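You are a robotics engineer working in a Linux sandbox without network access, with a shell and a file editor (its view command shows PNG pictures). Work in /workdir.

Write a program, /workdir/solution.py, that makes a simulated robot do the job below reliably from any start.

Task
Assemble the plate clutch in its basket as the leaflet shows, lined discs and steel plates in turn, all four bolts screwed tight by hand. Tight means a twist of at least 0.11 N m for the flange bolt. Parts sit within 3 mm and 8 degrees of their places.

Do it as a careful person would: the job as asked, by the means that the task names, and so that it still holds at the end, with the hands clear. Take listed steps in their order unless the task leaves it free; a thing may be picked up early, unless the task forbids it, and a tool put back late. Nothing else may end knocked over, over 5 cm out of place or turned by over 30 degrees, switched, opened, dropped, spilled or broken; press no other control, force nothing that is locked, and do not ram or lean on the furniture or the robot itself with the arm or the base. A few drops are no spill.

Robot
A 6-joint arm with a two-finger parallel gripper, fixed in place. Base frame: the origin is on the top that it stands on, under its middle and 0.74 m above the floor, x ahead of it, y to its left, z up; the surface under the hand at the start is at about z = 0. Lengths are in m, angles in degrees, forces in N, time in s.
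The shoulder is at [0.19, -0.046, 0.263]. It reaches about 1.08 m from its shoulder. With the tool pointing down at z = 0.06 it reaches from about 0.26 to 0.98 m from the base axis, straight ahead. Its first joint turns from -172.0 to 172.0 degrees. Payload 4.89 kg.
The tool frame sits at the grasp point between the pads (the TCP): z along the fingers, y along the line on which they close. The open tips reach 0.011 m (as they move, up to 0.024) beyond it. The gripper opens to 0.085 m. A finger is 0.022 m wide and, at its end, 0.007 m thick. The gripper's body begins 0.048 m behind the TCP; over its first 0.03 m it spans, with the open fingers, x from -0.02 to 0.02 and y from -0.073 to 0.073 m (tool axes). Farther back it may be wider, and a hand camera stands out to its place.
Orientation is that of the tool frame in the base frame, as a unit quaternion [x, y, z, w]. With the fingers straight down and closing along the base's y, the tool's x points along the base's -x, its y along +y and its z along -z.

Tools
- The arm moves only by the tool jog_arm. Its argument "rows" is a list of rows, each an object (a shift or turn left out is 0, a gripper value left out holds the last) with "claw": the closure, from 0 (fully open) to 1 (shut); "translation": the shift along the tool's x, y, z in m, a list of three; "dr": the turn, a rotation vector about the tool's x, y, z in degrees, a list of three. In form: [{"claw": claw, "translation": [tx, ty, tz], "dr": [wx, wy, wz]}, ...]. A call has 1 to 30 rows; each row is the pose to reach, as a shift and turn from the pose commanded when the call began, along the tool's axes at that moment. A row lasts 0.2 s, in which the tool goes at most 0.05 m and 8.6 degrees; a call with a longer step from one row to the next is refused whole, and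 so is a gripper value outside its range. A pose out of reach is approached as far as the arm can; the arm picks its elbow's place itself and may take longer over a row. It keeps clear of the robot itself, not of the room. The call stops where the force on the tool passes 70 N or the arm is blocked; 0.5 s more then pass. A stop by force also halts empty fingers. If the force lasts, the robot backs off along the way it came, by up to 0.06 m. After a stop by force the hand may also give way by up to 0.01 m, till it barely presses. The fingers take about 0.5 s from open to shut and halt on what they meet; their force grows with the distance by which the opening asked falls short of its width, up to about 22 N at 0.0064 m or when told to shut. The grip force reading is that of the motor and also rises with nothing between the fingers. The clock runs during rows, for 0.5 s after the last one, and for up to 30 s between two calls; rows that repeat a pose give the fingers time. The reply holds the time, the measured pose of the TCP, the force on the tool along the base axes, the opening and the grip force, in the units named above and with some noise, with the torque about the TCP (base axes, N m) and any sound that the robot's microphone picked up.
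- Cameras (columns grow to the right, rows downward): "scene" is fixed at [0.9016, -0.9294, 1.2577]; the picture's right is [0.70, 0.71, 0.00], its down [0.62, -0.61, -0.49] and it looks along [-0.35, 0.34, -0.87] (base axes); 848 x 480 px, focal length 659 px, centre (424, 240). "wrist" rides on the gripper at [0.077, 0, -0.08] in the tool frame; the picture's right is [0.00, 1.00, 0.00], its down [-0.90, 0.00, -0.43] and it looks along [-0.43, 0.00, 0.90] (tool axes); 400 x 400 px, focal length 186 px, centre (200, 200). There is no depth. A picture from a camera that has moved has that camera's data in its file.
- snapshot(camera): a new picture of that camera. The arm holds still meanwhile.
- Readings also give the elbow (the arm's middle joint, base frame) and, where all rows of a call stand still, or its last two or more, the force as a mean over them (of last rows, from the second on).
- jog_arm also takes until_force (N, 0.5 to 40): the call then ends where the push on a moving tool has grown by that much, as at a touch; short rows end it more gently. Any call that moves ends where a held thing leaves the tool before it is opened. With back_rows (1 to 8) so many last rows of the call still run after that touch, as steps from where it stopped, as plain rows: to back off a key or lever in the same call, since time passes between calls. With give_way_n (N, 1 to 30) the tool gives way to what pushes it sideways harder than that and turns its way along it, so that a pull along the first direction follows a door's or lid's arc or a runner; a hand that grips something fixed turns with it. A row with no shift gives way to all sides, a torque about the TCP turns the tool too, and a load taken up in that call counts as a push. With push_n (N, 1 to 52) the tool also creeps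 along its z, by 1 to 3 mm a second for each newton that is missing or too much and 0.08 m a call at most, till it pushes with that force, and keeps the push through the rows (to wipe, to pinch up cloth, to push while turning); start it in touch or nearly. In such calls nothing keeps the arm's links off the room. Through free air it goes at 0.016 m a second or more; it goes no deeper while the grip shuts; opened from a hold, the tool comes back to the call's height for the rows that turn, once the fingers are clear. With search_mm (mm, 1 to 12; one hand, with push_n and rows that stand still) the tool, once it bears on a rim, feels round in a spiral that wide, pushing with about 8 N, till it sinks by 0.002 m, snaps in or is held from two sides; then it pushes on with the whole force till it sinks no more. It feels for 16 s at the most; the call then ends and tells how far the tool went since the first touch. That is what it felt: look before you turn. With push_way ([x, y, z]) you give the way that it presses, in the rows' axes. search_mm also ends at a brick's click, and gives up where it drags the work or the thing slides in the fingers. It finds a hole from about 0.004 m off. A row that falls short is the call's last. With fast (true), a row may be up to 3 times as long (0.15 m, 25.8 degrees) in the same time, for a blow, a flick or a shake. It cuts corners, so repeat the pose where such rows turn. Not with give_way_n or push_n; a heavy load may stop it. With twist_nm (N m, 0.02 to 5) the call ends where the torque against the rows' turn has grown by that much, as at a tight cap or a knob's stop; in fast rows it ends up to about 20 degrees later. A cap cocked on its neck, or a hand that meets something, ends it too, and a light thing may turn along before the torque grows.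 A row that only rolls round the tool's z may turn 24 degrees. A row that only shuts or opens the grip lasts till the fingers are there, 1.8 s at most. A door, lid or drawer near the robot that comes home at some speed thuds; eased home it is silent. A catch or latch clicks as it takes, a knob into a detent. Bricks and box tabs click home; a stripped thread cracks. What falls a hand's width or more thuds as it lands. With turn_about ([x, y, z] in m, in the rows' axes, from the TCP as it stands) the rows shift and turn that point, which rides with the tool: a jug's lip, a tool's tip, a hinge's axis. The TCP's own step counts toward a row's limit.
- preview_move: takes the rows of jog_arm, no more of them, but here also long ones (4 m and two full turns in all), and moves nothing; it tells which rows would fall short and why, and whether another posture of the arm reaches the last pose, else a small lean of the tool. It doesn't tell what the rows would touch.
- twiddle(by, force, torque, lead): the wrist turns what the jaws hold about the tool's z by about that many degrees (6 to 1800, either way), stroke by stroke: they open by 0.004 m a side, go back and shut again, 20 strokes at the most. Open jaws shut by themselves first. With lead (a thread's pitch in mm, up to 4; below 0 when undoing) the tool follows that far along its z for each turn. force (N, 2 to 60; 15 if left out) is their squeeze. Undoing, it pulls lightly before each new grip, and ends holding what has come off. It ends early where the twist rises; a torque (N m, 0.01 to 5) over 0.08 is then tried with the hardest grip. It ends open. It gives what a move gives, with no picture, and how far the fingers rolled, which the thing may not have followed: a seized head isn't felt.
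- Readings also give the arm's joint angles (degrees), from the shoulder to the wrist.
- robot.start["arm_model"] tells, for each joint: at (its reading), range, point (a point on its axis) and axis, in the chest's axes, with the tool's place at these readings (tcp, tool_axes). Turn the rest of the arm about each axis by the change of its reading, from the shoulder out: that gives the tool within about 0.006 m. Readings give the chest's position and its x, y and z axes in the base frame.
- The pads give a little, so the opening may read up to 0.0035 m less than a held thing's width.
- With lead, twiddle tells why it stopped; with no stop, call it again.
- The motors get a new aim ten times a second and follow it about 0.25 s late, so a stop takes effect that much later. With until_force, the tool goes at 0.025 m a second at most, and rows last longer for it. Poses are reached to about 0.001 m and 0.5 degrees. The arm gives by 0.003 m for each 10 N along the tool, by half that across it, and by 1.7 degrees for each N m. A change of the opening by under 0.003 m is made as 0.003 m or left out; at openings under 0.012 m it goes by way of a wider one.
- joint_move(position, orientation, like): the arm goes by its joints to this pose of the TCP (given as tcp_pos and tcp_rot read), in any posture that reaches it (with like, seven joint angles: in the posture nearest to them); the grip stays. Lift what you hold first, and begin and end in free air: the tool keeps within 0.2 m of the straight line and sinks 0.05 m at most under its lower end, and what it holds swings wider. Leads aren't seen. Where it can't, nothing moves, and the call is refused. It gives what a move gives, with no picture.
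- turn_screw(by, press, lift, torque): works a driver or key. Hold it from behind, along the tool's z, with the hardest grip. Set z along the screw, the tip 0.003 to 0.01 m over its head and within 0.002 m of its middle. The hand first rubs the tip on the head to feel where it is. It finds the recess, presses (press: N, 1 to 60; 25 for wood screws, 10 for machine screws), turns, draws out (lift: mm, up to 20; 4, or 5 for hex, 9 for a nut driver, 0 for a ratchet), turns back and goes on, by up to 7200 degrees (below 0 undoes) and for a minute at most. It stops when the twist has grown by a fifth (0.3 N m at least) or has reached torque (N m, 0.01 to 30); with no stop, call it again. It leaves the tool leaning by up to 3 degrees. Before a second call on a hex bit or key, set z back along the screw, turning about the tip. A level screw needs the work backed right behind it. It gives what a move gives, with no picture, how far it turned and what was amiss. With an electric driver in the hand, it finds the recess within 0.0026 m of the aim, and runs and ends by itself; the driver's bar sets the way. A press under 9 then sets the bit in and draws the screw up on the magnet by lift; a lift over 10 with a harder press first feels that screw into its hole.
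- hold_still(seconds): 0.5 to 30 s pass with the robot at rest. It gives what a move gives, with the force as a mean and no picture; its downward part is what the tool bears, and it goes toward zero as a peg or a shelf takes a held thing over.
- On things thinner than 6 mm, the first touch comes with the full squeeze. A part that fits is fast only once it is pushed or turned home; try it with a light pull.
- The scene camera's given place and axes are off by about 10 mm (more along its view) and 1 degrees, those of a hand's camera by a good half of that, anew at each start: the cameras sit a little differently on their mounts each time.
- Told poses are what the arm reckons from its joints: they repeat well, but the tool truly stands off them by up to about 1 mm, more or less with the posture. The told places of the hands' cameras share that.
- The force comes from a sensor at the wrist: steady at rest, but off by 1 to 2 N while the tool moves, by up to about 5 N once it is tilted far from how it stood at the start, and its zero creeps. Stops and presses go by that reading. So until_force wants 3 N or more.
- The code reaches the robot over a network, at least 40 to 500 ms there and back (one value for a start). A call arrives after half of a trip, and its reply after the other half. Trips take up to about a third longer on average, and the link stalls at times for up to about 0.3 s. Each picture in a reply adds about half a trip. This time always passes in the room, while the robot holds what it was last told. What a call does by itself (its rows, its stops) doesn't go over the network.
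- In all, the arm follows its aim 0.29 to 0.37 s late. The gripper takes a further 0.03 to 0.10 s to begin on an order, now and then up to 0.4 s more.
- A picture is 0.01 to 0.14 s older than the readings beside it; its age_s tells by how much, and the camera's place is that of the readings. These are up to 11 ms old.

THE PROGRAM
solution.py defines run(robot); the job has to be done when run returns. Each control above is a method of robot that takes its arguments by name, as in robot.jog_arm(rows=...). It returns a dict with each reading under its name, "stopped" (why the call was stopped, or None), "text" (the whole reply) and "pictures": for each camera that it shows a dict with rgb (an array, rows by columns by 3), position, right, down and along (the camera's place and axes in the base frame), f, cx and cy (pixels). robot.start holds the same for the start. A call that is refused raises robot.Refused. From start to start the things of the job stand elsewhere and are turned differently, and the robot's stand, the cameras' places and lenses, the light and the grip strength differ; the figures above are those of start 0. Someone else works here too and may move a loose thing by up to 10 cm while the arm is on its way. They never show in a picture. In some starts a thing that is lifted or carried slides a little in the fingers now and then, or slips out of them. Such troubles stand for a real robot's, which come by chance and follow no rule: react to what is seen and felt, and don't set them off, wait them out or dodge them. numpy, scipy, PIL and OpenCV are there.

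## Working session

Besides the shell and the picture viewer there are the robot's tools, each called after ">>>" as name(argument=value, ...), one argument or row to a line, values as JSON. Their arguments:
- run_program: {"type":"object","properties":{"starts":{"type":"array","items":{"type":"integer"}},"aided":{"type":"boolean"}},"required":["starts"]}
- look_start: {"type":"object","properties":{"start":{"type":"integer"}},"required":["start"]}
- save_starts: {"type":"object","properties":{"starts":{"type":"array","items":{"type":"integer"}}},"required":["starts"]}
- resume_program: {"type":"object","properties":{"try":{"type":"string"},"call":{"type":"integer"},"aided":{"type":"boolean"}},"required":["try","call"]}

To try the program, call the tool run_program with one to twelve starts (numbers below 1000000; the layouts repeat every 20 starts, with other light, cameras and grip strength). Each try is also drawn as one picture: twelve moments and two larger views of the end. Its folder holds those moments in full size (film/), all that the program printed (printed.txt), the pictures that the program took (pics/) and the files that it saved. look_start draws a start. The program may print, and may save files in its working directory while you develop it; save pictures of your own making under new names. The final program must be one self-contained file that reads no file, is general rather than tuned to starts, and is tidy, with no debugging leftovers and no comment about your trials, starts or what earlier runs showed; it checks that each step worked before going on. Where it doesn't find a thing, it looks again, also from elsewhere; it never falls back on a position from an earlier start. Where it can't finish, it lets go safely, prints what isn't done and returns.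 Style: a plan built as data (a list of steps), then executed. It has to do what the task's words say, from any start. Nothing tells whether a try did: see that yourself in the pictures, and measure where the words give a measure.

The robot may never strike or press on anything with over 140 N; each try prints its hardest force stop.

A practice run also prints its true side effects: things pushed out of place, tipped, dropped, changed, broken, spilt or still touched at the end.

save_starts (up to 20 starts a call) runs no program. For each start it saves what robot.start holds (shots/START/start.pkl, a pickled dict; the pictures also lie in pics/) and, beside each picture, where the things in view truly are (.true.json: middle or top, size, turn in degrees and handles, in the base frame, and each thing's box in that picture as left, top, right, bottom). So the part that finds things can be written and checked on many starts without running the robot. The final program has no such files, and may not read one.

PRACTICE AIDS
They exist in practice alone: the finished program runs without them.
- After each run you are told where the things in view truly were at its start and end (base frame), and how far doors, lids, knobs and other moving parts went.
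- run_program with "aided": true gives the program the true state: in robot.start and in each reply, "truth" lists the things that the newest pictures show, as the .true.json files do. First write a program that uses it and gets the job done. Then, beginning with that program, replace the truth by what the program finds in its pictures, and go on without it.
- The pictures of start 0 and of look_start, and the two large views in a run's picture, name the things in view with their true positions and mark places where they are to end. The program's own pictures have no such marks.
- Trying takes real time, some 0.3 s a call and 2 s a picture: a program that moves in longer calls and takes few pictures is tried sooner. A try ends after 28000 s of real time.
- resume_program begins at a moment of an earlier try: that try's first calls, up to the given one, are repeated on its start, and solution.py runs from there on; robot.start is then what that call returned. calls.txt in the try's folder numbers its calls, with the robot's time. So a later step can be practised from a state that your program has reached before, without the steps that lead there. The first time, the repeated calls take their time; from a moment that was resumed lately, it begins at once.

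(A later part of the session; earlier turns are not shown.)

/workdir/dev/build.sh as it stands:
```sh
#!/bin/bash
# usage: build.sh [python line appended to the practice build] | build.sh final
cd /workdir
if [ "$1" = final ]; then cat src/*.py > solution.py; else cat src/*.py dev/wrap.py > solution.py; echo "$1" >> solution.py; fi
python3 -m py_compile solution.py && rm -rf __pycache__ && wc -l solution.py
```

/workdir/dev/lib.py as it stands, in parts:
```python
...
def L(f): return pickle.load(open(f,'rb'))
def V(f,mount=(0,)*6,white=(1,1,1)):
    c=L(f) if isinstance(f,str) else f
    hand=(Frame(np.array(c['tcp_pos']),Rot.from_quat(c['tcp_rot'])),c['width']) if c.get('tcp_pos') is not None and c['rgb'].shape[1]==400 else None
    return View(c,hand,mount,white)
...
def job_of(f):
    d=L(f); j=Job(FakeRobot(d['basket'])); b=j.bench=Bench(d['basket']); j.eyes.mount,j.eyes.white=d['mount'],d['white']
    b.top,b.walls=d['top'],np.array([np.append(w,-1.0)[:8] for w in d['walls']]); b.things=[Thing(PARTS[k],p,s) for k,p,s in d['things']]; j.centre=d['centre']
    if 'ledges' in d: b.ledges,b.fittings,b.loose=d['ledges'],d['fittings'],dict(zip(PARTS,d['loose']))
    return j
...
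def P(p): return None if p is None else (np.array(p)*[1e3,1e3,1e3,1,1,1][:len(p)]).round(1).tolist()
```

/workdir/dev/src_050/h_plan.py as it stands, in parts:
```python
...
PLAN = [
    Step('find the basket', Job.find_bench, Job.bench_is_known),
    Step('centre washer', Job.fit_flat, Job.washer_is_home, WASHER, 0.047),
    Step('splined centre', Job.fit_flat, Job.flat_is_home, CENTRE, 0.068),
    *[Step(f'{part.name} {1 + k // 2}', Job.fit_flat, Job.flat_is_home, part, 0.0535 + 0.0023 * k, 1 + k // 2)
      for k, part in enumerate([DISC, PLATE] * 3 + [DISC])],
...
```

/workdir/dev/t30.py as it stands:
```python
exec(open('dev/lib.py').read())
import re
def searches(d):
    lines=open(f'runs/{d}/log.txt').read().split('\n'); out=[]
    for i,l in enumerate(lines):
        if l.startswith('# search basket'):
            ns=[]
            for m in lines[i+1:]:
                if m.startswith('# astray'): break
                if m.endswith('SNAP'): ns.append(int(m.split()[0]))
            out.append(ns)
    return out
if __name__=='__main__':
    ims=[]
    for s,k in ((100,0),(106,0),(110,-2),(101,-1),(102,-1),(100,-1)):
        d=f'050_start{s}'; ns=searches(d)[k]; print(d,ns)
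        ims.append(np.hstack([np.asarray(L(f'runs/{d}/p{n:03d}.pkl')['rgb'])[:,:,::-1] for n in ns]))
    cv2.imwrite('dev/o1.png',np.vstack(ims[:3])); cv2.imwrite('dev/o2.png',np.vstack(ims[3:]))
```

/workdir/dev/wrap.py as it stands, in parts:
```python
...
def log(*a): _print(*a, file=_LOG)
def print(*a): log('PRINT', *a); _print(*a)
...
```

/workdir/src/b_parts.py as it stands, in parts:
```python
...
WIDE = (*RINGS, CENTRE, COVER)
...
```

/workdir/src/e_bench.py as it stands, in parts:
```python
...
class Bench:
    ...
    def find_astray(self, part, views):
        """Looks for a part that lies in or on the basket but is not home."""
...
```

>>> resume_program(
  try="050_start106",
  call=92,
  aided=true,
)

```text
start 106: the program ran to its end; ended at 249 s after 57 calls; force stops 0; side effects: none; picture: runs/052_start106/film.png
truly, at the start (base frame, m): centre washer middle [0.497, -0.38, 0.021], turned 90.0 degrees; splined centre middle [0.467, -0.485, 0.032], turned 90.0 degrees; lined disc middle [0.287, -0.626, 0.026], turned 90.0 degrees; toothed steel plate middle [0.287, -0.204, 0.025], turned 90.0 degrees; lined disc middle [0.287, -0.77, 0.026], turned 90.0 degrees; toothed steel plate middle [0.287, -0.06, 0.025], turned 90.0 degrees; lined disc middle [0.457, -0.626, 0.026], turned 90.0 degrees; toothed steel plate middle [0.457, -0.204, 0.025], turned 90.0 degrees; lined disc middle [0.457, -0.77, 0.026], turned 90.0 degrees; push piece middle [0.44, -0.332, 0.03], turned 60.0 degrees; spring cover middle [0.521, 0.005, 0.027], turned 91.0 degrees; blue spring middle [0.374, -0.525, 0.027], turned 90.0 degrees; blue spring middle [0.322, -0.538, 0.027], turned -71.0 degrees; blue spring middle [0.278, -0.525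, 0.027], turned 90.0 degrees; blue spring middle [0.23, -0.525, 0.027], turned 90.0 degrees; flange bolt middle [0.439, -0.395, 0.022], turned -118.0 degrees
truly, at the end (base frame, m): splined centre middle [0.297, -0.415, 0.068], turned 90.0 degrees; lined disc middle [0.297, -0.415, 0.054], turned 45.0 degrees; toothed steel plate middle [0.297, -0.415, 0.056], turned 18.0 degrees; lined disc middle [0.287, -0.77, 0.026], turned 90.0 degrees; toothed steel plate middle [0.287, -0.06, 0.025], turned 90.0 degrees; lined disc middle [0.457, -0.626, 0.026], turned 90.0 degrees; toothed steel plate middle [0.457, -0.204, 0.025], turned 90.0 degrees; lined disc middle [0.457, -0.77, 0.026], turned 90.0 degrees; push piece middle [0.44, -0.332, 0.03], turned 60.0 degrees; spring cover middle [0.521, 0.005, 0.027], turned 91.0 degrees; blue spring middle [0.374, -0.525, 0.027], turned 90.0 degrees; blue spring middle [0.322, -0.538, 0.027], turned -71.0 degrees; blue spring middle [0.278, -0.525, 0.027], turned 90.0 degrees; blue spring middle [0.23, -0.525, 0.027], turned 90.0 degrees; flange bolt middle [0.442, -0.399, 0.022], turned -62.0 degrees; flange bolt middle [0.403, -0.376, 0.022], turned 9.0 degrees
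LEFT [] time 248.9
```

>>> resume_program(
  try="050_start108",
  call=93,
  aided=true,
)

```text
start 108: the program ran to its end; ended at 247 s after 56 calls; force stops 0; side effects: none; picture: runs/053_start108/film.png
truly, at the start (base frame, m): centre washer middle [0.547, -0.38, 0.021], turned 90.0 degrees; splined centre middle [0.547, -0.478, 0.032], turned 180.0 degrees; lined disc middle [0.337, -0.626, 0.026], turned 90.0 degrees; toothed steel plate middle [0.337, -0.204, 0.025], turned 90.0 degrees; lined disc middle [0.337, -0.77, 0.026], turned 90.0 degrees; toothed steel plate middle [0.337, -0.06, 0.025], turned 90.0 degrees; lined disc middle [0.507, -0.626, 0.026], turned 90.0 degrees; toothed steel plate middle [0.507, -0.204, 0.025], turned 90.0 degrees; lined disc middle [0.507, -0.77, 0.026], turned 90.0 degrees; push piece middle [0.585, -0.331, 0.03], turned 62.0 degrees; spring cover middle [0.507, -0.06, 0.027], turned 90.0 degrees; blue spring middle [0.424, -0.525, 0.027], turned 90.0 degrees; blue spring middle [0.476, -0.35, 0.027], turned -51.0 degrees; blue spring middle [0.328, -0.525, 0.027], turned 90.0 degrees; blue spring middle [0.28, -0.525, 0.027], turned 90.0 degrees; flange bolt middle [0.458, -0.392, 0.022], turned 74.0 degrees
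truly, at the end (base frame, m): splined centre middle [0.347, -0.415, 0.068], turned 180.0 degrees; lined disc middle [0.347, -0.415, 0.054], turned 90.0 degrees; toothed steel plate middle [0.347, -0.414, 0.056], turned 90.0 degrees; lined disc middle [0.337, -0.77, 0.026], turned 90.0 degrees; toothed steel plate middle [0.337, -0.06, 0.025], turned 90.0 degrees; lined disc middle [0.507, -0.626, 0.026], turned 90.0 degrees; toothed steel plate middle [0.507, -0.204, 0.025], turned 90.0 degrees; lined disc middle [0.507, -0.77, 0.026], turned 90.0 degrees; push piece middle [0.585, -0.331, 0.03], turned 62.0 degrees; spring cover middle [0.507, -0.06, 0.027], turned 90.0 degrees; blue spring middle [0.424, -0.525, 0.027], turned 90.0 degrees; blue spring middle [0.476, -0.35, 0.027], turned -51.0 degrees; blue spring middle [0.328, -0.525, 0.027], turned 90.0 degrees; blue spring middle [0.28, -0.525, 0.027], turned 90.0 degrees; flange bolt middle [0.463, -0.391, 0.022], turned 18.0 degrees; flange bolt middle [0.396, -0.305, 0.026], turned 90.0 degrees
LEFT [] time 246.6
```

```bash
cd /workdir; for d in 051_start100 052_start106 053_start108; do echo == $d; grep "^#\|PRINT" runs/$d/log.txt | cut -c1-170 | grep -v things; done
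cat > dev/t36.py <<'E'
exec(open('dev/t30.py').read().split("if __name__")[0])
import time
cases=[]
for d in sorted(glob.glob('runs/04[5-9]_start*')+glob.glob('runs/050_start*')):
    d=d[5:]
    if not os.path.exists(f'runs/{d}/log.txt'): continue
    seen=set()
    for ns in searches(d):
        sts=[f for f in sorted(glob.glob(f'runs/{d}/state*.pkl')) if L(f)['call']<ns[0]]
        if not sts or len(ns)!=3: continue
        k=int(sts[-1][-6:-4]); part=PLAN[k].part
        if part in WIDE and k not in seen: seen.add(k); cases.append((d,ns,sts[-1],part))
for d,ns,st,part in cases:
    j=job_of(st); b=j.bench; b.things=[]
    vs=[V(f'runs/{d}/p{n:03d}.pkl',j.eyes.mount,j.eyes.white) for n in ns]
    b.find_astray(part,vs)
    old=[l for l in open(f'runs/{d}/log.txt').read().split(f'\n{ns[-1]} SNAP\n')[1].split('\n') if l.startswith('# astray')][0]
    print(d,ns[0],part.name,[(P(x.pose-b.basket),round(x.sureness,2)) for x in b.things],'OLD',old[9:120],flush=True)
E
nohup nice python3 dev/t36.py > /tmp/t36.txt 2>&1 &
```

```text
== 051_start100
#### STEP steel plate 1 0
# survey 2
# search basket
# astray [(array([ 342.2, -293.6,   66.3,   -4.9,   -9.5,  -30.7]), np.float64(0.68), 'err [-0.8 -0.6 -0.7] yaw 5.1 tilt 32')] []
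# truth [('toothed', [0.343, -0.293, 0.067], 32)]
# coax
# take steel plate [ 342.2 -293.6   66.3   -4.9   -9.5  -30.7] awk 1.1 side -69 tilt 32 room 7.4
# lay down
# take steel plate [ 333.5 -157.3   25.    -5.4    0.     0. ] awk 0.0 side -5 tilt 0 room 2.2
# confirm [ 333.8 -157.1   25.    -5.3    0.     0. ] err [ 0.8 -0.1  0. ] yaw 0.7 tilt 0
# insert steel plate [  -0.4    0.     9.    -0.     0.1 -179.8]
# held [-0.5 -0.3 -0.2  0.1 -0.   0.1] err [ 0.1  0.1 -0.5] yaw 0.7 tilt 0
# inserted
# centre [ 347.3 -364.9   68.    -0.5    0.     0. ] err [0.3 0.1 0. ] yaw 0.5 tilt 0 set()
# check True [([0.347, -0.365, 0.056], 0)] []
PRINT LEFT [] time 281.5
== 052_start106
#### STEP steel plate 1 0
# survey 2
# search basket
# astray [(array([ 295.6, -355.8,   63. ,    0.4,    8.4,  -53.3]), np.float64(0.55), 'err [-0.4  1.2  0. ] yaw 0.4 tilt 55')] [([0.296, -0.357, 0.063], 55)]
# truth [('toothed', [0.296, -0.357, 0.063], 55)]
# coax
# take steel plate [ 295.6 -355.8   63.     0.4    8.4  -53.3] awk 1.8 side -13 tilt 54 room 6.0
# lay down
# take steel plate [ 287.8 -202.3   25.     2.6    0.     0. ] awk 0.0 side 63 tilt 0 room 2.4
# confirm [ 287.7 -202.4   25.     2.7    0.     0. ] err [0.7 1.6 0. ] yaw -0.3 tilt 0
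# insert steel plate [  -0.3    0.     9.5   60.3    0.  -179.8]
# held [-1.   0.9 -0.3  0.5  0.1 -0.1] err [-0.2  1.2  0.6] yaw 0.2 tilt 0
# inserted
# centre [ 297.1 -413.8   68.    -0.6    0.     0. ] err [0.1 1.2 0. ] yaw -0.6 tilt 0 set()
# check True [([0.297, -0.415, 0.056], 0)] []
PRINT LEFT [] time 248.9
== 053_start108
#### STEP steel plate 1 0
# survey 2
# search basket
# astray [(array([ 346.9, -351.1,   59.2,   -2. ,    8.2,  -52.2]), np.float64(0.6), 'err [-2.1  0.9 -1.8] yaw 1.0 tilt 54')] [([0.349, -0.352, 0.061], 54)]
# truth [('toothed', [0.349, -0.352, 0.061], 54)]
# coax
# take steel plate [ 346.9 -351.1   59.2   -2.     8.2  -52.2] awk 2.4 side 9 tilt 52 room 2.8
# lay down
# take steel plate [ 337.9 -203.7   25.     1.7    0.     0. ] awk 0.0 side 62 tilt 0 room 2.8
# confirm [ 338.1 -203.6   25.     1.6    0.     0. ] err [-0.9  0.4  0. ] yaw -0.4 tilt 0
# insert steel plate [  0.6   0.    8.6  59.9   0.1 179.9]
# held [-0.3 -0.2  0.1  0.3 -0.  -0.2] err [-0.8  0.9 -0.3] yaw 0.4 tilt 0
# inserted
# centre [ 346.1 -414.1   68.    -0.1    0.     0. ] err [-0.9  0.9  0. ] yaw -0.1 tilt 0 set()
# check True [([0.347, -0.414, 0.056], 0)] []
PRINT LEFT [] time 246.6
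```

>>> resume_program(
  try="050_start110",
  call=301,
  aided=true,
)

```text
start 110: the program ran to its end; ended at 587 s after 57 calls; force stops 0; side effects: none; picture: runs/054_start110/film.png
truly, at the start (base frame, m): centre washer middle [0.497, -0.38, 0.021], turned 90.0 degrees; splined centre middle [0.467, -0.485, 0.032], turned 90.0 degrees; lined disc middle [0.287, -0.626, 0.026], turned 90.0 degrees; toothed steel plate middle [0.287, -0.204, 0.025], turned 90.0 degrees; lined disc middle [0.287, -0.77, 0.026], turned 90.0 degrees; toothed steel plate middle [0.287, -0.06, 0.025], turned 90.0 degrees; lined disc middle [0.457, -0.626, 0.026], turned 90.0 degrees; toothed steel plate middle [0.457, -0.204, 0.025], turned 90.0 degrees; lined disc middle [0.457, -0.77, 0.026], turned 90.0 degrees; push piece middle [0.443, -0.332, 0.03], turned -21.0 degrees; spring cover middle [0.457, -0.06, 0.027], turned 90.0 degrees; blue spring middle [0.427, -0.391, 0.027], turned 122.0 degrees; blue spring middle [0.566, -0.397, 0.008], turned -89.0 degrees; blue spring middle [0.297, -0.535, 0.027], turned -133.0 degrees; blue spring middle [0.355, -0.518, 0.027], turned 142.0 degrees; flange bolt middle [0.394, -0.305, 0.026], turned 90.0 degrees
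truly, at the end (base frame, m): splined centre middle [0.297, -0.415, 0.068], turned 180.0 degrees; toothed steel plate middle [0.297, -0.414, 0.065], turned -18.0 degrees; lined disc middle [0.41, -0.556, 0.02], turned 75.0 degrees; lined disc middle [0.297, -0.415, 0.063], turned 0.0 degrees; push piece middle [0.443, -0.332, 0.03], turned -21.0 degrees; spring cover middle [0.457, -0.06, 0.027], turned 90.0 degrees; blue spring middle [0.427, -0.391, 0.027], turned 122.0 degrees; blue spring middle [0.566, -0.397, 0.008], turned -89.0 degrees; blue spring middle [0.297, -0.535, 0.027], turned -133.0 degrees; blue spring middle [0.354, -0.517, 0.027], turned 142.0 degrees; flange bolt middle [0.394, -0.305, 0.026], turned 90.0 degrees; flange bolt middle [0.346, -0.305, 0.026], turned 90.0 degrees; flange bolt middle [0.3, -0.274, 0.022], turned 152.0 degrees; flange bolt middle [0.213, -0.291, 0.022], turned 123.0 degrees; basket on its holder middle [0.297, -0.415, 0.046], turned 90.0 degrees; plate clutch leaflet middle [0.044, -0.487, 0.133], turned 96.0 degrees
LEFT [] time 586.8
```

```bash
cd /workdir; cat /tmp/t36.txt | cut -c1-220; grep "^#\|PRINT" runs/054_start110/log.txt | cut -c1-170 | grep -v things; pgrep -f t36
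```

```text
047_start210 102 steel plate [([-0.5, -0.1, 67.2, 0.0, 10.3, 1.1], np.float64(0.53))] OLD [(array([ 295.9, -414.5,   67.2,   -0. ,   10.3,    1.1]), np.float64(0.53), '')] []
047_start214 103 steel plate [([-0.9, -0.2, 67.6, -1.4, 9.2, -3.4], np.float64(0.53))] OLD [(array([ 246. , -415.7,   67.6,   -1.6,    9.2,   -3.4]), np.float64(0.53), '')] []
047_start218 172 lined disc [] OLD [] []
047_start218 260 lined disc [] OLD [] []
048_start210 19 steel plate [([-0.8, 0.2, 67.0, -0.0, 9.9, 0.9], np.float64(0.52))] OLD [(array([ 295.6, -414.2,   67. ,   -0.1,    9.9,    0.9]), np.float64(0.52), '')] []
049_start214 19 steel plate [([-1.0, 0.2, 67.7, -1.2, 9.2, -3.8], np.float64(0.54))] OLD [(array([ 245.9, -415.3,   67.7,   -1.4,    9.2,   -3.8]), np.float64(0.54), '')] []
049_start214 84 steel plate [([0.4, 0.2, 69.4, -2.0, -8.1, -1.1], np.float64(0.56))] OLD [(array([ 245.9, -415.7,   69.4,   -2.2,   -8.1,   -1.1]), np.float64(0.56), '')] []
050_start100 110 steel plate [([-4.8, 71.7, 66.3, -5.0, -9.3, -30.6], np.float64(0.72))] OLD [(array([ 350.9, -363.3,   88.8,    0.2,    0.6,    9.4]), np.float64(0.22), 'err [  7.9 -70.3  21.8] yaw -7.8 
050_start101 308 lined disc [([11.3, -23.4, 86.2, 8.5, 3.7, 7.4], np.float64(0.73))] OLD [(array([ 307. , -431.2,   70.3,    5.2,   -1.5,   30.7]), np.float64(0.24), 'err [ -1.    7.8 -14.7] yaw -2.8 
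050_start102 255 lined disc [([43.3, -88.8, 62.5, 8.6, 6.1, 24.6], np.float64(0.59))] OLD [] [([0.297, -0.415, 0.058], 0), ([0.297, -0.415, 0.054], 0)]
050_start106 113 steel plate [([-1.8, 58.2, 62.9, 0.5, 8.4, -53.3], np.float64(0.59))] OLD [] [([0.296, -0.357, 0.063], 55)]
050_start108 114 steel plate [([1.1, 63.1, 59.7, -3.0, 7.3, -52.2], np.float64(0.62))] OLD [(array([ 354.3, -413.6,   88.9,    5.9,   10.1,   -0.1]), np.float64(0.23), 'err [  5.3 -61.6  27.9] yaw 8.9 t
050_start110 322 steel plate [([18.7, 29.6, 83.4, -1.9, 3.6, -7.1], np.float64(0.88))] OLD [] [([0.297, -0.415, 0.056], 0), ([0.316, -0.385, 0.083], 8), ([0.297, -0.415, 0.06], 0)]
#### STEP steel plate 3 0
# survey 2
# search basket
# astray [(array([ 315.2, -386.1,   83.5,   -2.2,    3.6,   -7.1]), np.float64(0.88), 'err [-0.8 -1.1  0.5] yaw -0.2 tilt 8')] [([0.297, -0.415, 0.056], 0), ([0.316, -0.3
# truth [('toothed', [0.316, -0.385, 0.083], 8), ('lined d', [0.41, -0.556, 0.02], 6)]
# coax
# take steel plate [ 315.2 -386.1   83.5   -2.2    3.6   -7.1] awk 1.1 side 28 tilt 14 room 1.3
# lay down
# take steel plate [ 455.1 -206.8   25.     6.1    0.     0. ] awk 0.0 side 6 tilt 0 room 1.5
# confirm [ 455.4 -206.4   25.     6.     0.     0. ] err [-0.6 -0.4  0. ] yaw 0.0 tilt 0
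# insert steel plate [   0.1    0.     9.4    0.1    0.  -179.8]
# held [-0.1 -0.2 -0.2  0.1  0.1 -0. ] err [-0.8 -0.4  0.2] yaw 0.2 tilt 0
# inserted
# centre [ 296.4 -414.9   68.    -0.6    0.     0. ] err [-0.6  0.1  0. ] yaw -0.6 tilt 0 set()
# check True [([0.297, -0.415, 0.056], 0), ([0.297, -0.414, 0.065], 0), ([0.297, -0.415, 0.06], 0)] []
PRINT LEFT [] time 586.8
```

```bash
cd /workdir; dev/build.sh ""; cp -r src dev/src_055; awk 'length>120{print FILENAME": "FNR}' src/*.py; python3 -m pyflakes solution.py 2>&1 | head -3
```

```text
2140 solution.py
python3.13: No module named pyflakes
```

>>> run_program(
  starts=[223,224,227,229,236,237],
)

```text
start 223: the program ran to its end; ended at 1175 s after 596 calls; force stops 0; side effects: none; picture: runs/055_start223/film.png
truly, at the start (base frame, m): centre washer middle [0.497, -0.38, 0.021], turned 90.0 degrees; splined centre middle [0.467, -0.485, 0.032], turned 90.0 degrees; lined disc middle [0.287, -0.626, 0.026], turned 90.0 degrees; toothed steel plate middle [0.287, -0.204, 0.025], turned 90.0 degrees; lined disc middle [0.287, -0.77, 0.026], turned 90.0 degrees; toothed steel plate middle [0.287, -0.06, 0.025], turned 90.0 degrees; lined disc middle [0.457, -0.626, 0.026], turned 90.0 degrees; toothed steel plate middle [0.457, -0.204, 0.025], turned 90.0 degrees; lined disc middle [0.457, -0.77, 0.026], turned 90.0 degrees; push piece middle [0.45, -0.323, 0.03], turned -86.0 degrees; spring cover middle [0.457, -0.06, 0.027], turned 90.0 degrees; blue spring middle [0.374, -0.525, 0.027], turned 90.0 degrees; blue spring middle [0.414, -0.346, 0.027], turned 90.0 degrees; blue spring middle [0.278, -0.525, 0.027], turned 90.0 degrees; blue spring middle [0.341, -0.533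, 0.027], turned -45.0 degrees; flange bolt middle [0.403, -0.381, 0.022], turned 26.0 degrees
truly, at the end (base frame, m): lined disc middle [0.297, -0.415, 0.067], turned 179.0 degrees; push piece middle [0.297, -0.415, 0.073], turned -86.0 degrees; spring cover middle [0.297, -0.415, 0.073], turned 89.0 degrees; blue spring middle [0.316, -0.396, 0.075], turned 119.0 degrees; blue spring middle [0.316, -0.434, 0.075], turned 1.0 degrees; blue spring middle [0.279, -0.395, 0.075], turned 31.0 degrees; blue spring middle [0.277, -0.434, 0.075], turned -5.0 degrees; flange bolt middle [0.278, -0.434, 0.088], turned -120.0 degrees; flange bolt middle [0.316, -0.396, 0.088], turned 52.0 degrees; flange bolt middle [0.278, -0.396, 0.088], turned 25.0 degrees; flange bolt middle [0.316, -0.434, 0.088], turned 81.0 degrees; basket on its holder middle [0.297, -0.415, 0.046], turned 90.0 degrees; plate clutch leaflet middle [0.043, -0.487, 0.133], turned 97.0 degrees; plate clutch board middle [0.372, -0.415, 0.014], turned 90.0 degrees
A bolt is tightened with 0.28 N m.
A bolt is tightened with 0.30 N m.
A bolt is tightened with 0.30 N m.
A bolt is tightened with 0.29 N m.
LEFT [] time 1174.9

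start 224: the program ran to its end; ended at 933 s after 513 calls; force stops 0; side effects: none; picture: runs/055_start224/film.png
truly, at the start (base frame, m): centre washer middle [0.547, -0.38, 0.021], turned 90.0 degrees; splined centre middle [0.517, -0.485, 0.032], turned 90.0 degrees; lined disc middle [0.337, -0.626, 0.026], turned 90.0 degrees; toothed steel plate middle [0.337, -0.204, 0.025], turned 90.0 degrees; lined disc middle [0.337, -0.77, 0.026], turned 90.0 degrees; toothed steel plate middle [0.337, -0.06, 0.025], turned 90.0 degrees; lined disc middle [0.507, -0.626, 0.026], turned 90.0 degrees; toothed steel plate middle [0.507, -0.204, 0.025], turned 90.0 degrees; lined disc middle [0.507, -0.77, 0.026], turned 90.0 degrees; push piece middle [0.511, -0.319, 0.03], turned -9.0 degrees; spring cover middle [0.507, -0.06, 0.027], turned 90.0 degrees; blue spring middle [0.498, -0.355, 0.027], turned 22.0 degrees; blue spring middle [0.376, -0.525, 0.027], turned 90.0 degrees; blue spring middle [0.34, -0.533, 0.027], turned 122.0 degrees; blue spring middle [0.258, -0.52, 0.027], turned -27.0 degrees; flange bolt middle [0.444, -0.305, 0.026], turned 90.0 degrees
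truly, at the end (base frame, m): lined disc middle [0.347, -0.415, 0.067], turned 45.0 degrees; push piece middle [0.346, -0.416, 0.073], turned -8.0 degrees; spring cover middle [0.346, -0.416, 0.073], turned 89.0 degrees; flange bolt middle [0.366, -0.435, 0.088], turned 47.0 degrees; flange bolt middle [0.366, -0.396, 0.088], turned 48.0 degrees; flange bolt middle [0.328, -0.396, 0.088], turned 82.0 degrees; flange bolt middle [0.327, -0.434, 0.088], turned 49.0 degrees; plate clutch leaflet middle [0.107, -0.489, 0.133], turned 91.0 degrees; basket on its holder middle [0.347, -0.415, 0.046], turned 90.0 degrees; plate clutch board middle [0.422, -0.415, 0.014], turned 90.0 degrees
A bolt is tightened with 0.34 N m.
A bolt is tightened with 0.32 N m.
A bolt is tightened with 0.36 N m.
A bolt is tightened with 0.33 N m.
LEFT [] time 932.6

start 227: the program ran to its end; ended at 936 s after 529 calls; force stops 0; side effects: none; picture: runs/055_start227/film.png
truly, at the start (base frame, m): centre washer middle [0.547, -0.38, 0.021], turned 90.0 degrees; splined centre middle [0.517, -0.485, 0.032], turned 90.0 degrees; lined disc middle [0.337, -0.626, 0.026], turned 90.0 degrees; toothed steel plate middle [0.337, -0.204, 0.025], turned 90.0 degrees; lined disc middle [0.337, -0.77, 0.026], turned 90.0 degrees; toothed steel plate middle [0.337, -0.06, 0.025], turned 90.0 degrees; lined disc middle [0.507, -0.626, 0.026], turned 90.0 degrees; toothed steel plate middle [0.507, -0.204, 0.025], turned 90.0 degrees; lined disc middle [0.507, -0.77, 0.026], turned 90.0 degrees; push piece middle [0.464, -0.354, 0.03], turned -92.0 degrees; spring cover middle [0.507, -0.06, 0.027], turned 90.0 degrees; blue spring middle [0.424, -0.525, 0.027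], turned 90.0 degrees; blue spring middle [0.376, -0.525, 0.027], turned 90.0 degrees; blue spring middle [0.318, -0.512, 0.027], turned 11.0 degrees; blue spring middle [0.253, -0.519, 0.027], turned 92.0 degrees; flange bolt middle [0.444, -0.305, 0.026], turned 90.0 degrees
truly, at the end (base frame, m): lined disc middle [0.346, -0.415, 0.067], turned 90.0 degrees; push piece middle [0.346, -0.415, 0.073], turned -93.0 degrees; spring cover middle [0.346, -0.415, 0.073], turned 90.0 degrees; flange bolt middle [0.365, -0.434, 0.088], turned 55.0 degrees; flange bolt middle [0.364, -0.396, 0.088], turned 57.0 degrees; flange bolt middle [0.326, -0.396, 0.088], turned 113.0 degrees; flange bolt middle [0.326, -0.435, 0.088], turned 57.0 degrees; plate clutch leaflet middle [0.104, -0.473, 0.133], turned 98.0 degrees; basket on its holder middle [0.346, -0.415, 0.046], turned 90.0 degrees; plate clutch board middle [0.421, -0.415, 0.014], turned 90.0 degrees
A bolt is tightened with 0.21 N m.
A bolt is tightened with 0.22 N m.
A bolt is tightened with 0.22 N m.
A bolt is tightened with 0.25 N m.
LEFT [] time 935.6

start 229: the program ran to its end; ended at 1080 s after 632 calls; force stops 0; side effects: none; picture: runs/055_start229/film.png
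truly, at the start (base frame, m): centre washer middle [0.497, -0.38, 0.021], turned 90.0 degrees; splined centre middle [0.467, -0.485, 0.032], turned 90.0 degrees; lined disc middle [0.287, -0.626, 0.026], turned 90.0 degrees; toothed steel plate middle [0.287, -0.204, 0.025], turned 90.0 degrees; lined disc middle [0.287, -0.77, 0.026], turned 90.0 degrees; toothed steel plate middle [0.287, -0.06, 0.025], turned 90.0 degrees; lined disc middle [0.457, -0.626, 0.026], turned 90.0 degrees; toothed steel plate middle [0.457, -0.204, 0.025], turned 90.0 degrees; lined disc middle [0.457, -0.77, 0.026], turned 90.0 degrees; push piece middle [0.401, -0.344, 0.03], turned -86.0 degrees; spring cover middle [0.457, -0.06, 0.027], turned 90.0 degrees; blue spring middle [0.374, -0.525, 0.027], turned 90.0 degrees; blue spring middle [0.326, -0.525, 0.027], turned 90.0 degrees; blue spring middle [0.278, -0.525, 0.027], turned 90.0 degrees; blue spring middle [0.23, -0.525, 0.027], turned 90.0 degrees; flange bolt middle [0.419, -0.391, 0.022], turned 6.0 degrees
truly, at the end (base frame, m): lined disc middle [0.296, -0.416, 0.067], turned 45.0 degrees; push piece middle [0.296, -0.416, 0.073], turned -85.0 degrees; spring cover middle [0.296, -0.416, 0.073], turned 90.0 degrees; flange bolt middle [0.277, -0.435, 0.088], turned -108.0 degrees; flange bolt middle [0.315, -0.397, 0.088], turned 65.0 degrees; flange bolt middle [0.277, -0.397, 0.088], turned 96.0 degrees; flange bolt middle [0.315, -0.435, 0.088], turned -120.0 degrees; plate clutch leaflet middle [0.047, -0.471, 0.133], turned 90.0 degrees; basket on its holder middle [0.296, -0.416, 0.046], turned 90.0 degrees; plate clutch board middle [0.371, -0.416, 0.014], turned 90.0 degrees
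flange bolt 1: the flange bolt did not go in
A bolt is tightened with 0.19 N m.
A bolt is tightened with 0.18 N m.
A bolt is tightened with 0.18 N m.
A bolt is tightened with 0.20 N m.
LEFT [] time 1080.2

start 236: the program ran to its end; ended at 1757 s after 1122 calls; force stops 0; side effects: none; picture: runs/055_start236/film.png
truly, at the start (base frame, m): centre washer middle [0.547, -0.33, 0.021], turned 90.0 degrees; splined centre middle [0.517, -0.435, 0.032], turned 90.0 degrees; lined disc middle [0.337, -0.576, 0.026], turned 90.0 degrees; toothed steel plate middle [0.337, -0.154, 0.025], turned 90.0 degrees; lined disc middle [0.337, -0.72, 0.026], turned 90.0 degrees; toothed steel plate middle [0.337, -0.01, 0.025], turned 90.0 degrees; lined disc middle [0.507, -0.576, 0.026], turned 90.0 degrees; toothed steel plate middle [0.507, -0.154, 0.025], turned 90.0 degrees; lined disc middle [0.507, -0.72, 0.026], turned 90.0 degrees; push piece middle [0.535, -0.286, 0.03], turned -165.0 degrees; spring cover middle [0.507, -0.01, 0.027], turned 90.0 degrees; blue spring middle [0.395, -0.481, 0.027], turned -102.0 degrees; blue spring middle [0.485, -0.343, 0.027], turned 171.0 degrees; blue spring middle [0.447, -0.346, 0.027], turned 165.0 degrees; blue spring middle [0.28, -0.475, 0.027], turned 90.0 degrees; flange bolt middle [0.495, -0.306, 0.022], turned -44.0 degrees
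truly, at the end (base frame, m): splined centre middle [0.347, -0.365, 0.068], turned 0.0 degrees; lined disc middle [0.347, -0.365, 0.067], turned 90.0 degrees; push piece middle [0.347, -0.365, 0.073], turned 121.0 degrees; spring cover middle [0.347, -0.365, 0.073], turned 90.0 degrees; blue spring middle [0.365, -0.384, 0.075], turned 137.0 degrees; flange bolt middle [0.327, -0.384, 0.088], turned -92.0 degrees; flange bolt middle [0.366, -0.346, 0.088], turned 67.0 degrees; flange bolt middle [0.328, -0.346, 0.088], turned 68.0 degrees; flange bolt middle [0.224, -0.202, 0.01], turned -70.0 degrees; plate clutch leaflet middle [0.114, -0.374, 0.133], turned 87.0 degrees; basket on its holder middle [0.347, -0.365, 0.046], turned 90.0 degrees; plate clutch board middle [0.422, -0.365, 0.014], turned 90.0 degrees
splined centre: the part slipped out of the fingers
A bolt is tightened with 0.14 N m.
A bolt is tightened with 0.16 N m.
A bolt is tightened with 0.14 N m.
flange bolt 4: the flange bolt is not where it was seen
flange bolt 4: there is no room to lay the flange bolt down
flange bolt 4: there is no room to lay the flange bolt down
flange bolt 4: no flange bolt is to be seen
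flange bolt 4: no flange bolt is to be seen
flange bolt 4: the flange bolt is not where it was seen
flange bolt 4: the flange bolt is not where it was seen
flange bolt 4: there is no room to lay the flange bolt down
flange bolt 4: there is no room to lay the flange bolt down
flange bolt 4: no flange bolt is to be seen
flange bolt 4: no flange bolt is to be seen
flange bolt 4: no flange bolt is to be seen
flange bolt 4: no flange bolt is to be seen
flange bolt 4: no flange bolt is to be seen
flange bolt 4: no flange bolt is to be seen
LEFT ['flange bolt 4'] time 1757.1

start 237: the program ran to its end; ended at 1614 s after 914 calls; force stops 0; side effects: none; picture: runs/055_start237/film.png
truly, at the start (base frame, m): centre washer middle [0.447, -0.38, 0.021], turned 90.0 degrees; splined centre middle [0.437, -0.475, 0.032], turned -3.0 degrees; lined disc middle [0.237, -0.626, 0.026], turned 90.0 degrees; toothed steel plate middle [0.237, -0.204, 0.025], turned 90.0 degrees; lined disc middle [0.237, -0.77, 0.026], turned 90.0 degrees; toothed steel plate middle [0.237, -0.06, 0.025], turned 90.0 degrees; lined disc middle [0.407, -0.626, 0.026], turned 90.0 degrees; toothed steel plate middle [0.407, -0.204, 0.025], turned 90.0 degrees; lined disc middle [0.407, -0.77, 0.026], turned 90.0 degrees; push piece middle [0.38, -0.355, 0.03], turned -70.0 degrees; spring cover middle [0.407, -0.06, 0.027], turned 90.0 degrees; blue spring middle [0.324, -0.525, 0.027], turned 90.0 degrees; blue spring middle [0.276, -0.525, 0.027], turned 90.0 degrees; blue spring middle [0.161, -0.532, 0.027], turned -24.0 degrees; blue spring middle [0.344, -0.426, 0.027], turned -80.0 degrees; flange bolt middle [0.344, -0.305, 0.026], turned 90.0 degrees
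truly, at the end (base frame, m): lined disc middle [0.246, -0.415, 0.067], turned 90.0 degrees; push piece middle [0.246, -0.414, 0.073], turned -69.0 degrees; spring cover middle [0.246, -0.414, 0.073], turned 90.0 degrees; flange bolt middle [0.265, -0.396, 0.088], turned 22.0 degrees; flange bolt middle [0.227, -0.434, 0.088], turned 20.0 degrees; flange bolt middle [0.227, -0.396, 0.088], turned 22.0 degrees; flange bolt middle [0.265, -0.434, 0.088], turned -16.0 degrees; basket on its holder middle [0.246, -0.415, 0.046], turned 90.0 degrees; plate clutch leaflet middle [-0.004, -0.495, 0.133], turned 88.0 degrees; plate clutch board middle [0.322, -0.415, 0.014], turned 90.0 degrees
A bolt is tightened with 0.35 N m.
flange bolt 2: the part slipped out of the fingers
flange bolt 2: the flange bolt is not where it was seen
flange bolt 2: the flange bolt is not where it was seen
flange bolt 2: the flange bolt is not where it was seen
flange bolt 2: the part slipped out of the fingers
flange bolt 2: the fingers do not hold the flange bolt
flange bolt 2: the fingers do not hold the flange bolt
flange bolt 2: the fingers do not hold the flange bolt
A bolt is tightened with 0.33 N m.
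A bolt is tightened with 0.35 N m.
flange bolt 4: the fingers do not hold the flange bolt
A bolt is tightened with 0.33 N m.
LEFT [] time 1613.6
```

```bash
cd /workdir; awk '/STEP flange bolt 4/{f=1} f' runs/055_start236/log.txt | grep -v "SNAP\|preview" | grep "^#\|PRINT" | cut -c1-200 | head -70; grep "# things" runs/055_start236/log.txt | head -2 | cut -c1-900
```

```text
#### STEP flange bolt 4 585
# search basket
# astray [] []
# survey 3
# things e bolt [227, -197, 13, 0, 180] 0.60
# closely [ 227.1 -197.3   13. ]
# near [('flange bolt', array([ 227.9, -196.3,   13. ,    0. ,  180. ,    0. ]), 0.72, '')]
# take flange bolt [ 227.9 -196.3   13.     0.   180.     0. ] awk 2.5 side 0 tilt 15 room 6.0
# confirm None 
PRINT flange bolt 4: the flange bolt is not where it was seen
# centre [ 346.  -365.6   68.    -0.2    0.     0. ]  {225.0, 45.0, 135.0}
# check False [] []
# survey 2
# things e bolt [227, -198, 13, 0, 180] 0.59
# search basket
# astray [] []
# closely [ 227.2 -197.5   13. ]
# near [('flange bolt', array([ 227.9, -196.2,   13. ,    0. ,  180. ,    0. ]), 0.72, '')]
# take flange bolt [ 227.9 -196.2   13.     0.   180.     0. ] awk 2.5 side -180 tilt 15 room 3.4
# confirm [ 227.9 -196.2   13.     0.   180.     0. ] 
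# lay down
# abandon
PRINT flange bolt 4: there is no room to lay the flange bolt down
# centre [ 345.8 -365.4   68.    -0.2    0.     0. ]  {225.0, 45.0, 135.0}
# check False [] []
# survey 2
# things e bolt [226, -199, 10, 178, 106] 0.52
# search basket
# astray [] []
# closely [ 226.5 -198.7    9.7]
# near [('flange bolt', array([ 228.2, -197.1,   13. ,    0. ,  180. ,    0. ]), 0.73, '')]
# take flange bolt [ 228.2 -197.1   13.     0.   180.     0. ] awk 2.5 side -180 tilt 15 room 3.6
# confirm [ 228.2 -197.1   13.     0.   180.     0. ] 
# lay down
# abandon
PRINT flange bolt 4: there is no room to lay the flange bolt down
# centre [ 345.9 -365.4   68.    -0.2    0.     0. ]  {225.0, 45.0, 135.0}
# check False [] []
# survey 2
# things e bolt [228, -198, 13, 0, 180] 0.62
# search basket
# astray [] []
# closely [ 228.3 -198.3   13. ]
# near []
PRINT flange bolt 4: no flange bolt is to be seen
# centre [ 345.9 -365.4   68.    -0.2    0.     0. ]  {225.0, 45.0, 135.0}
# check False [] []
# survey 2
# things e bolt [228, -198, 13, 0, 180] 0.61
# search basket
# astray [] []
# closely [ 228.  -198.2   13. ]
# near []
PRINT flange bolt 4: no flange bolt is to be seen
# centre [ 345.8 -365.3   68.    -0.2    0.     0. ]  {225.0, 45.0, 135.0}
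# check False [] []
# survey 2
# things e bolt [228, -198, 13, 0, 180] 0.62 | e bolt [416, 150, 7, -10, 67] 0.59
# search basket
# astray [] []
# closely [ 228.  -198.2   13. ]
# near []
# take flange bolt [416.5 149.9   7.1 -10.1  66.5   0. ] awk 0.0 side -10 tilt 0 room 10.0
# confirm None 
PRINT flange bolt 4: the flange bolt is not where it was seen
# centre [ 345.7 -365.5   68.    -0.2    0.     0. ]  {225.0, 45.0, 135.0}
# check False [] []
# survey 2
# things e bolt [227, -199, 10, 179, 106] 0.54 | e bolt [414, 147, 10, 25, 106] 0.50
# search basket
# things d disc [337, -721, 26, 0, 0] 0.74 | d disc [337, -577, 26, 0, 0] 0.81 | d disc [507, -721, 26, 0, 0] 0.81 | d disc [507, -577, 26, 0, 0] 0.82 |  plate [338, -11, 25, 0, 0] 0.74 |  plate [337, -155, 25, 0, 0] 0.81 |  cover [507, -11, 27, 0, 0] 0.78 |  plate [507, -155, 25, 0, 0] 0.83 | centre [518, -434, 34, 0, 0] 0.62 | washer [547, -331, 21, 0, 0] 0.91 | spring [394, -482, 27, 0, 0] 0.68 | spring [486, -345, 27, 0, 0] 0.73 | spring [280, -476, 27, 0, 0] 0.68 | spring [447, -347, 27, 0, 0] 0.74 | e bolt [396, -256, 26, 0, 0] 0.82 |  piece [535, -287, 30, 0, 0] 0.65 | e bolt [348, -256, 26, 0, 0] 0.81 | e bolt [496, -307, 22, 20, 106] 0.69 | e bolt [227, -198, 13, 0, 180] 0.61
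# things d disc [507, -721, 26, 0, 0] 0.81 | d disc [337, -721, 26, 0, 0] 0.73 | d disc [337, -577, 26, 0, 0] 0.83 | d disc [507, -577, 26, 0, 0] 0.81 |  plate [337, -11, 25, 0, 0] 0.73 |  plate [337, -155, 25, 0, 0] 0.83 |  cover [507, -11, 27, 0, 0] 0.79 |  plate [507, -155, 25, 0, 0] 0.81 | centre [516, -436, 32, 0, 0] 0.79 | spring [394, -482, 27, 0, 0] 0.66 | spring [486, -344, 27, 0, 0] 0.73 | spring [447, -346, 27, 0, 0] 0.74 | spring [280, -476, 27, 0, 0] 0.68 | e bolt [396, -256, 26, 0, 0] 0.82 |  piece [535, -287, 30, 0, 0] 0.64 | e bolt [348, -256, 26, 0, 0] 0.81 | e bolt [496, -307, 22, 19, 106] 0.69
```

```bash
cd /workdir; awk '/STEP flange bolt 2/{f=1} f' runs/055_start237/log.txt | grep "^#\|PRINT" | grep -v "# centre\|# check\|survey\|closely"| cut -c1-200 | head -80
```

```text
#### STEP flange bolt 2 380
# take flange bolt [ 199.8 -305.2   25.     0.     0.     0. ] awk 0.0 side 0 tilt 0 room 7.0
# confirm [ 199.6 -304.4   25.     0.     0.     0. ] 
PRINT flange bolt 2: the part slipped out of the fingers
# things e bolt [297, -305, 26, 0, 0] 0.84 | e bolt [200, -326, 20, 274, 67] 0.59 | e bolt [345, -305, 26, 0, 0] 0.86
# search basket
# astray [] []
# near [('flange bolt', array([ 201. , -329.3,   25. ,    0. ,    0. ,    0. ]), 0.8, '')]
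# take flange bolt [ 201.  -329.3   25.     0.     0.     0. ] awk 0.0 side -45 tilt 0 room 2.8
# confirm None 
PRINT flange bolt 2: the flange bolt is not where it was seen
# things e bolt [297, -305, 26, 0, 0] 0.84 | e bolt [202, -329, 25, 0, 0] 0.63 | e bolt [345, -305, 26, 0, 0] 0.86
# near [('flange bolt', array([ 201. , -329.1,   25. ,    0. ,    0. ,    0. ]), 0.79, '')]
# take flange bolt [ 201.  -329.1   25.     0.     0.     0. ] awk 0.0 side -60 tilt 0 room 2.8
# confirm None 
PRINT flange bolt 2: the flange bolt is not where it was seen
# things e bolt [297, -305, 26, 0, 0] 0.84 | e bolt [202, -330, 25, 0, 0] 0.62 | e bolt [344, -305, 26, 0, 0] 0.86
# near [('flange bolt', array([ 201.1, -329. ,   25. ,    0. ,    0. ,    0. ]), 0.8, '')]
# take flange bolt [ 201.1 -329.    25.     0.     0.     0. ] awk 0.0 side -75 tilt 0 room 2.8
# confirm None 
PRINT flange bolt 2: the flange bolt is not where it was seen
# things e bolt [297, -305, 26, 0, 0] 0.84 | e bolt [201, -330, 25, 0, 180] 0.61 | e bolt [344, -305, 26, 0, 0] 0.86
# search basket
# astray [] []
# near [('flange bolt', array([ 201. , -328.9,   25. ,    0. ,    0. ,    0. ]), 0.81, '')]
# take flange bolt [ 201.  -328.9   25.     0.     0.     0. ] awk 0.0 side 105 tilt 0 room 2.8
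# confirm [ 200.7 -326.9   25.     0.     0.     0. ] 
PRINT flange bolt 2: the part slipped out of the fingers
# things e bolt [296, -305, 26, 0, 0] 0.84 | e bolt [203, -330, 25, 0, 0] 0.62 | e bolt [344, -305, 26, 0, 0] 0.86
# search basket
# astray [] []
# near [('flange bolt', array([ 202.2, -329.1,   25. ,    0. ,    0. ,    0. ]), 0.81, '')]
# take flange bolt [ 202.2 -329.1   25.     0.     0.     0. ] awk 0.0 side 120 tilt 0 room 2.8
# confirm [ 201.4 -327.8   25.     0.     0.     0. ] 
# abandon
PRINT flange bolt 2: the fingers do not hold the flange bolt
# things e bolt [297, -305, 26, 0, 0] 0.84 | e bolt [204, -329, 25, 0, 0] 0.61 | e bolt [344, -305, 26, 0, 0] 0.86
# search basket
# astray [] []
# near [('flange bolt', array([ 203.1, -329.2,   25. ,    0. ,    0. ,    0. ]), 0.81, '')]
# take flange bolt [ 203.1 -329.2   25.     0.     0.     0. ] awk 0.0 side 135 tilt 0 room 2.8
# confirm [ 202.3 -328.    25.     0.     0.     0. ] 
# abandon
PRINT flange bolt 2: the fingers do not hold the flange bolt
# things e bolt [296, -305, 26, 0, 0] 0.84 | e bolt [204, -329, 25, 0, 0] 0.61 | e bolt [344, -305, 26, 0, 0] 0.86
# search basket
# astray [] []
# near [('flange bolt', array([ 202.6, -329. ,   25. ,    0. ,    0. ,    0. ]), 0.81, '')]
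# take flange bolt [ 202.6 -329.    25.     0.     0.     0. ] awk 1.0 side 90 tilt 15 room 3.3
# confirm [ 202.7 -328.6   25.     0.     0.     0. ] 
# abandon
PRINT flange bolt 2: the fingers do not hold the flange bolt
# things e bolt [296, -305, 26, 0, 0] 0.84 | e bolt [344, -305, 26, 0, 0] 0.86 | e bolt [193, -327, 22, 220, 106] 0.64
# near [('flange bolt', array([ 192. , -326.2,   22. ,  218.1,  105.4,    0. ]), 0.82, '')]
# take flange bolt [ 296.3 -304.8   26.     0.     0.     0. ] awk 0.0 side 0 tilt 0 room 8.8
# confirm [ 295.8 -304.5   26.     0.     0.     0. ] 
# insert flange bolt [ -0.1  -0.   29.2 180.   -0.3 180. ]
# inserted
# tight 0.32666666666666666
PRINT A bolt is tightened with 0.33 N m.
#### STEP flange bolt 3 728
# near [('flange bolt', array([ 191.9, -326. ,   22.6,  218.3,  105.5,    0. ]), 0.81, '')]
# take flange bolt [ 344.2 -304.8   26.     0.     0.     0. ] awk 0.0 side 0 tilt 0 room 10.0
# confirm [ 343.7 -304.3   26.     0.     0.     0. ] 
# insert flange bolt [  0.3  -0.   29.1 180.   -0.1 180. ]
# inserted
# tight 0.35000000000000003
PRINT A bolt is tightened with 0.35 N m.
#### STEP flange bolt 4 789
# near [('flange bolt', array([ 191.7, -326.2,   22. ,  218.6,  105.5,    0. ]), 0.82, '')]
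# take flange bolt [ 191.7 -326.2   22.   218.6  105.5    0. ] awk 7.2 side 99 tilt 0 room 2.5
# confirm [ 191.7 -326.2   22.   218.6  105.5    0. ] 
# abandon
PRINT flange bolt 4: the fingers do not hold the flange bolt
# things e bolt [195, -326, 22, 195, 106] 0.63
# near [('flange bolt', array([ 193.8, -325.2,   21.9,  193.3,  105.2,    0. ]), 0.81, '')]
# take flange bolt [ 193.8 -325.2   21.9  193.3  105.2    0. ] awk 6.0 side 88 tilt 15 room 3.2
# confirm [ 193.8 -325.2   21.9  193.3  105.2    0. ] 
# lay down
# near [('flange bolt', array([ 307.5, -228.5,   21.6,   19.3,  104.8,    0. ]), 0.73, '')]
```

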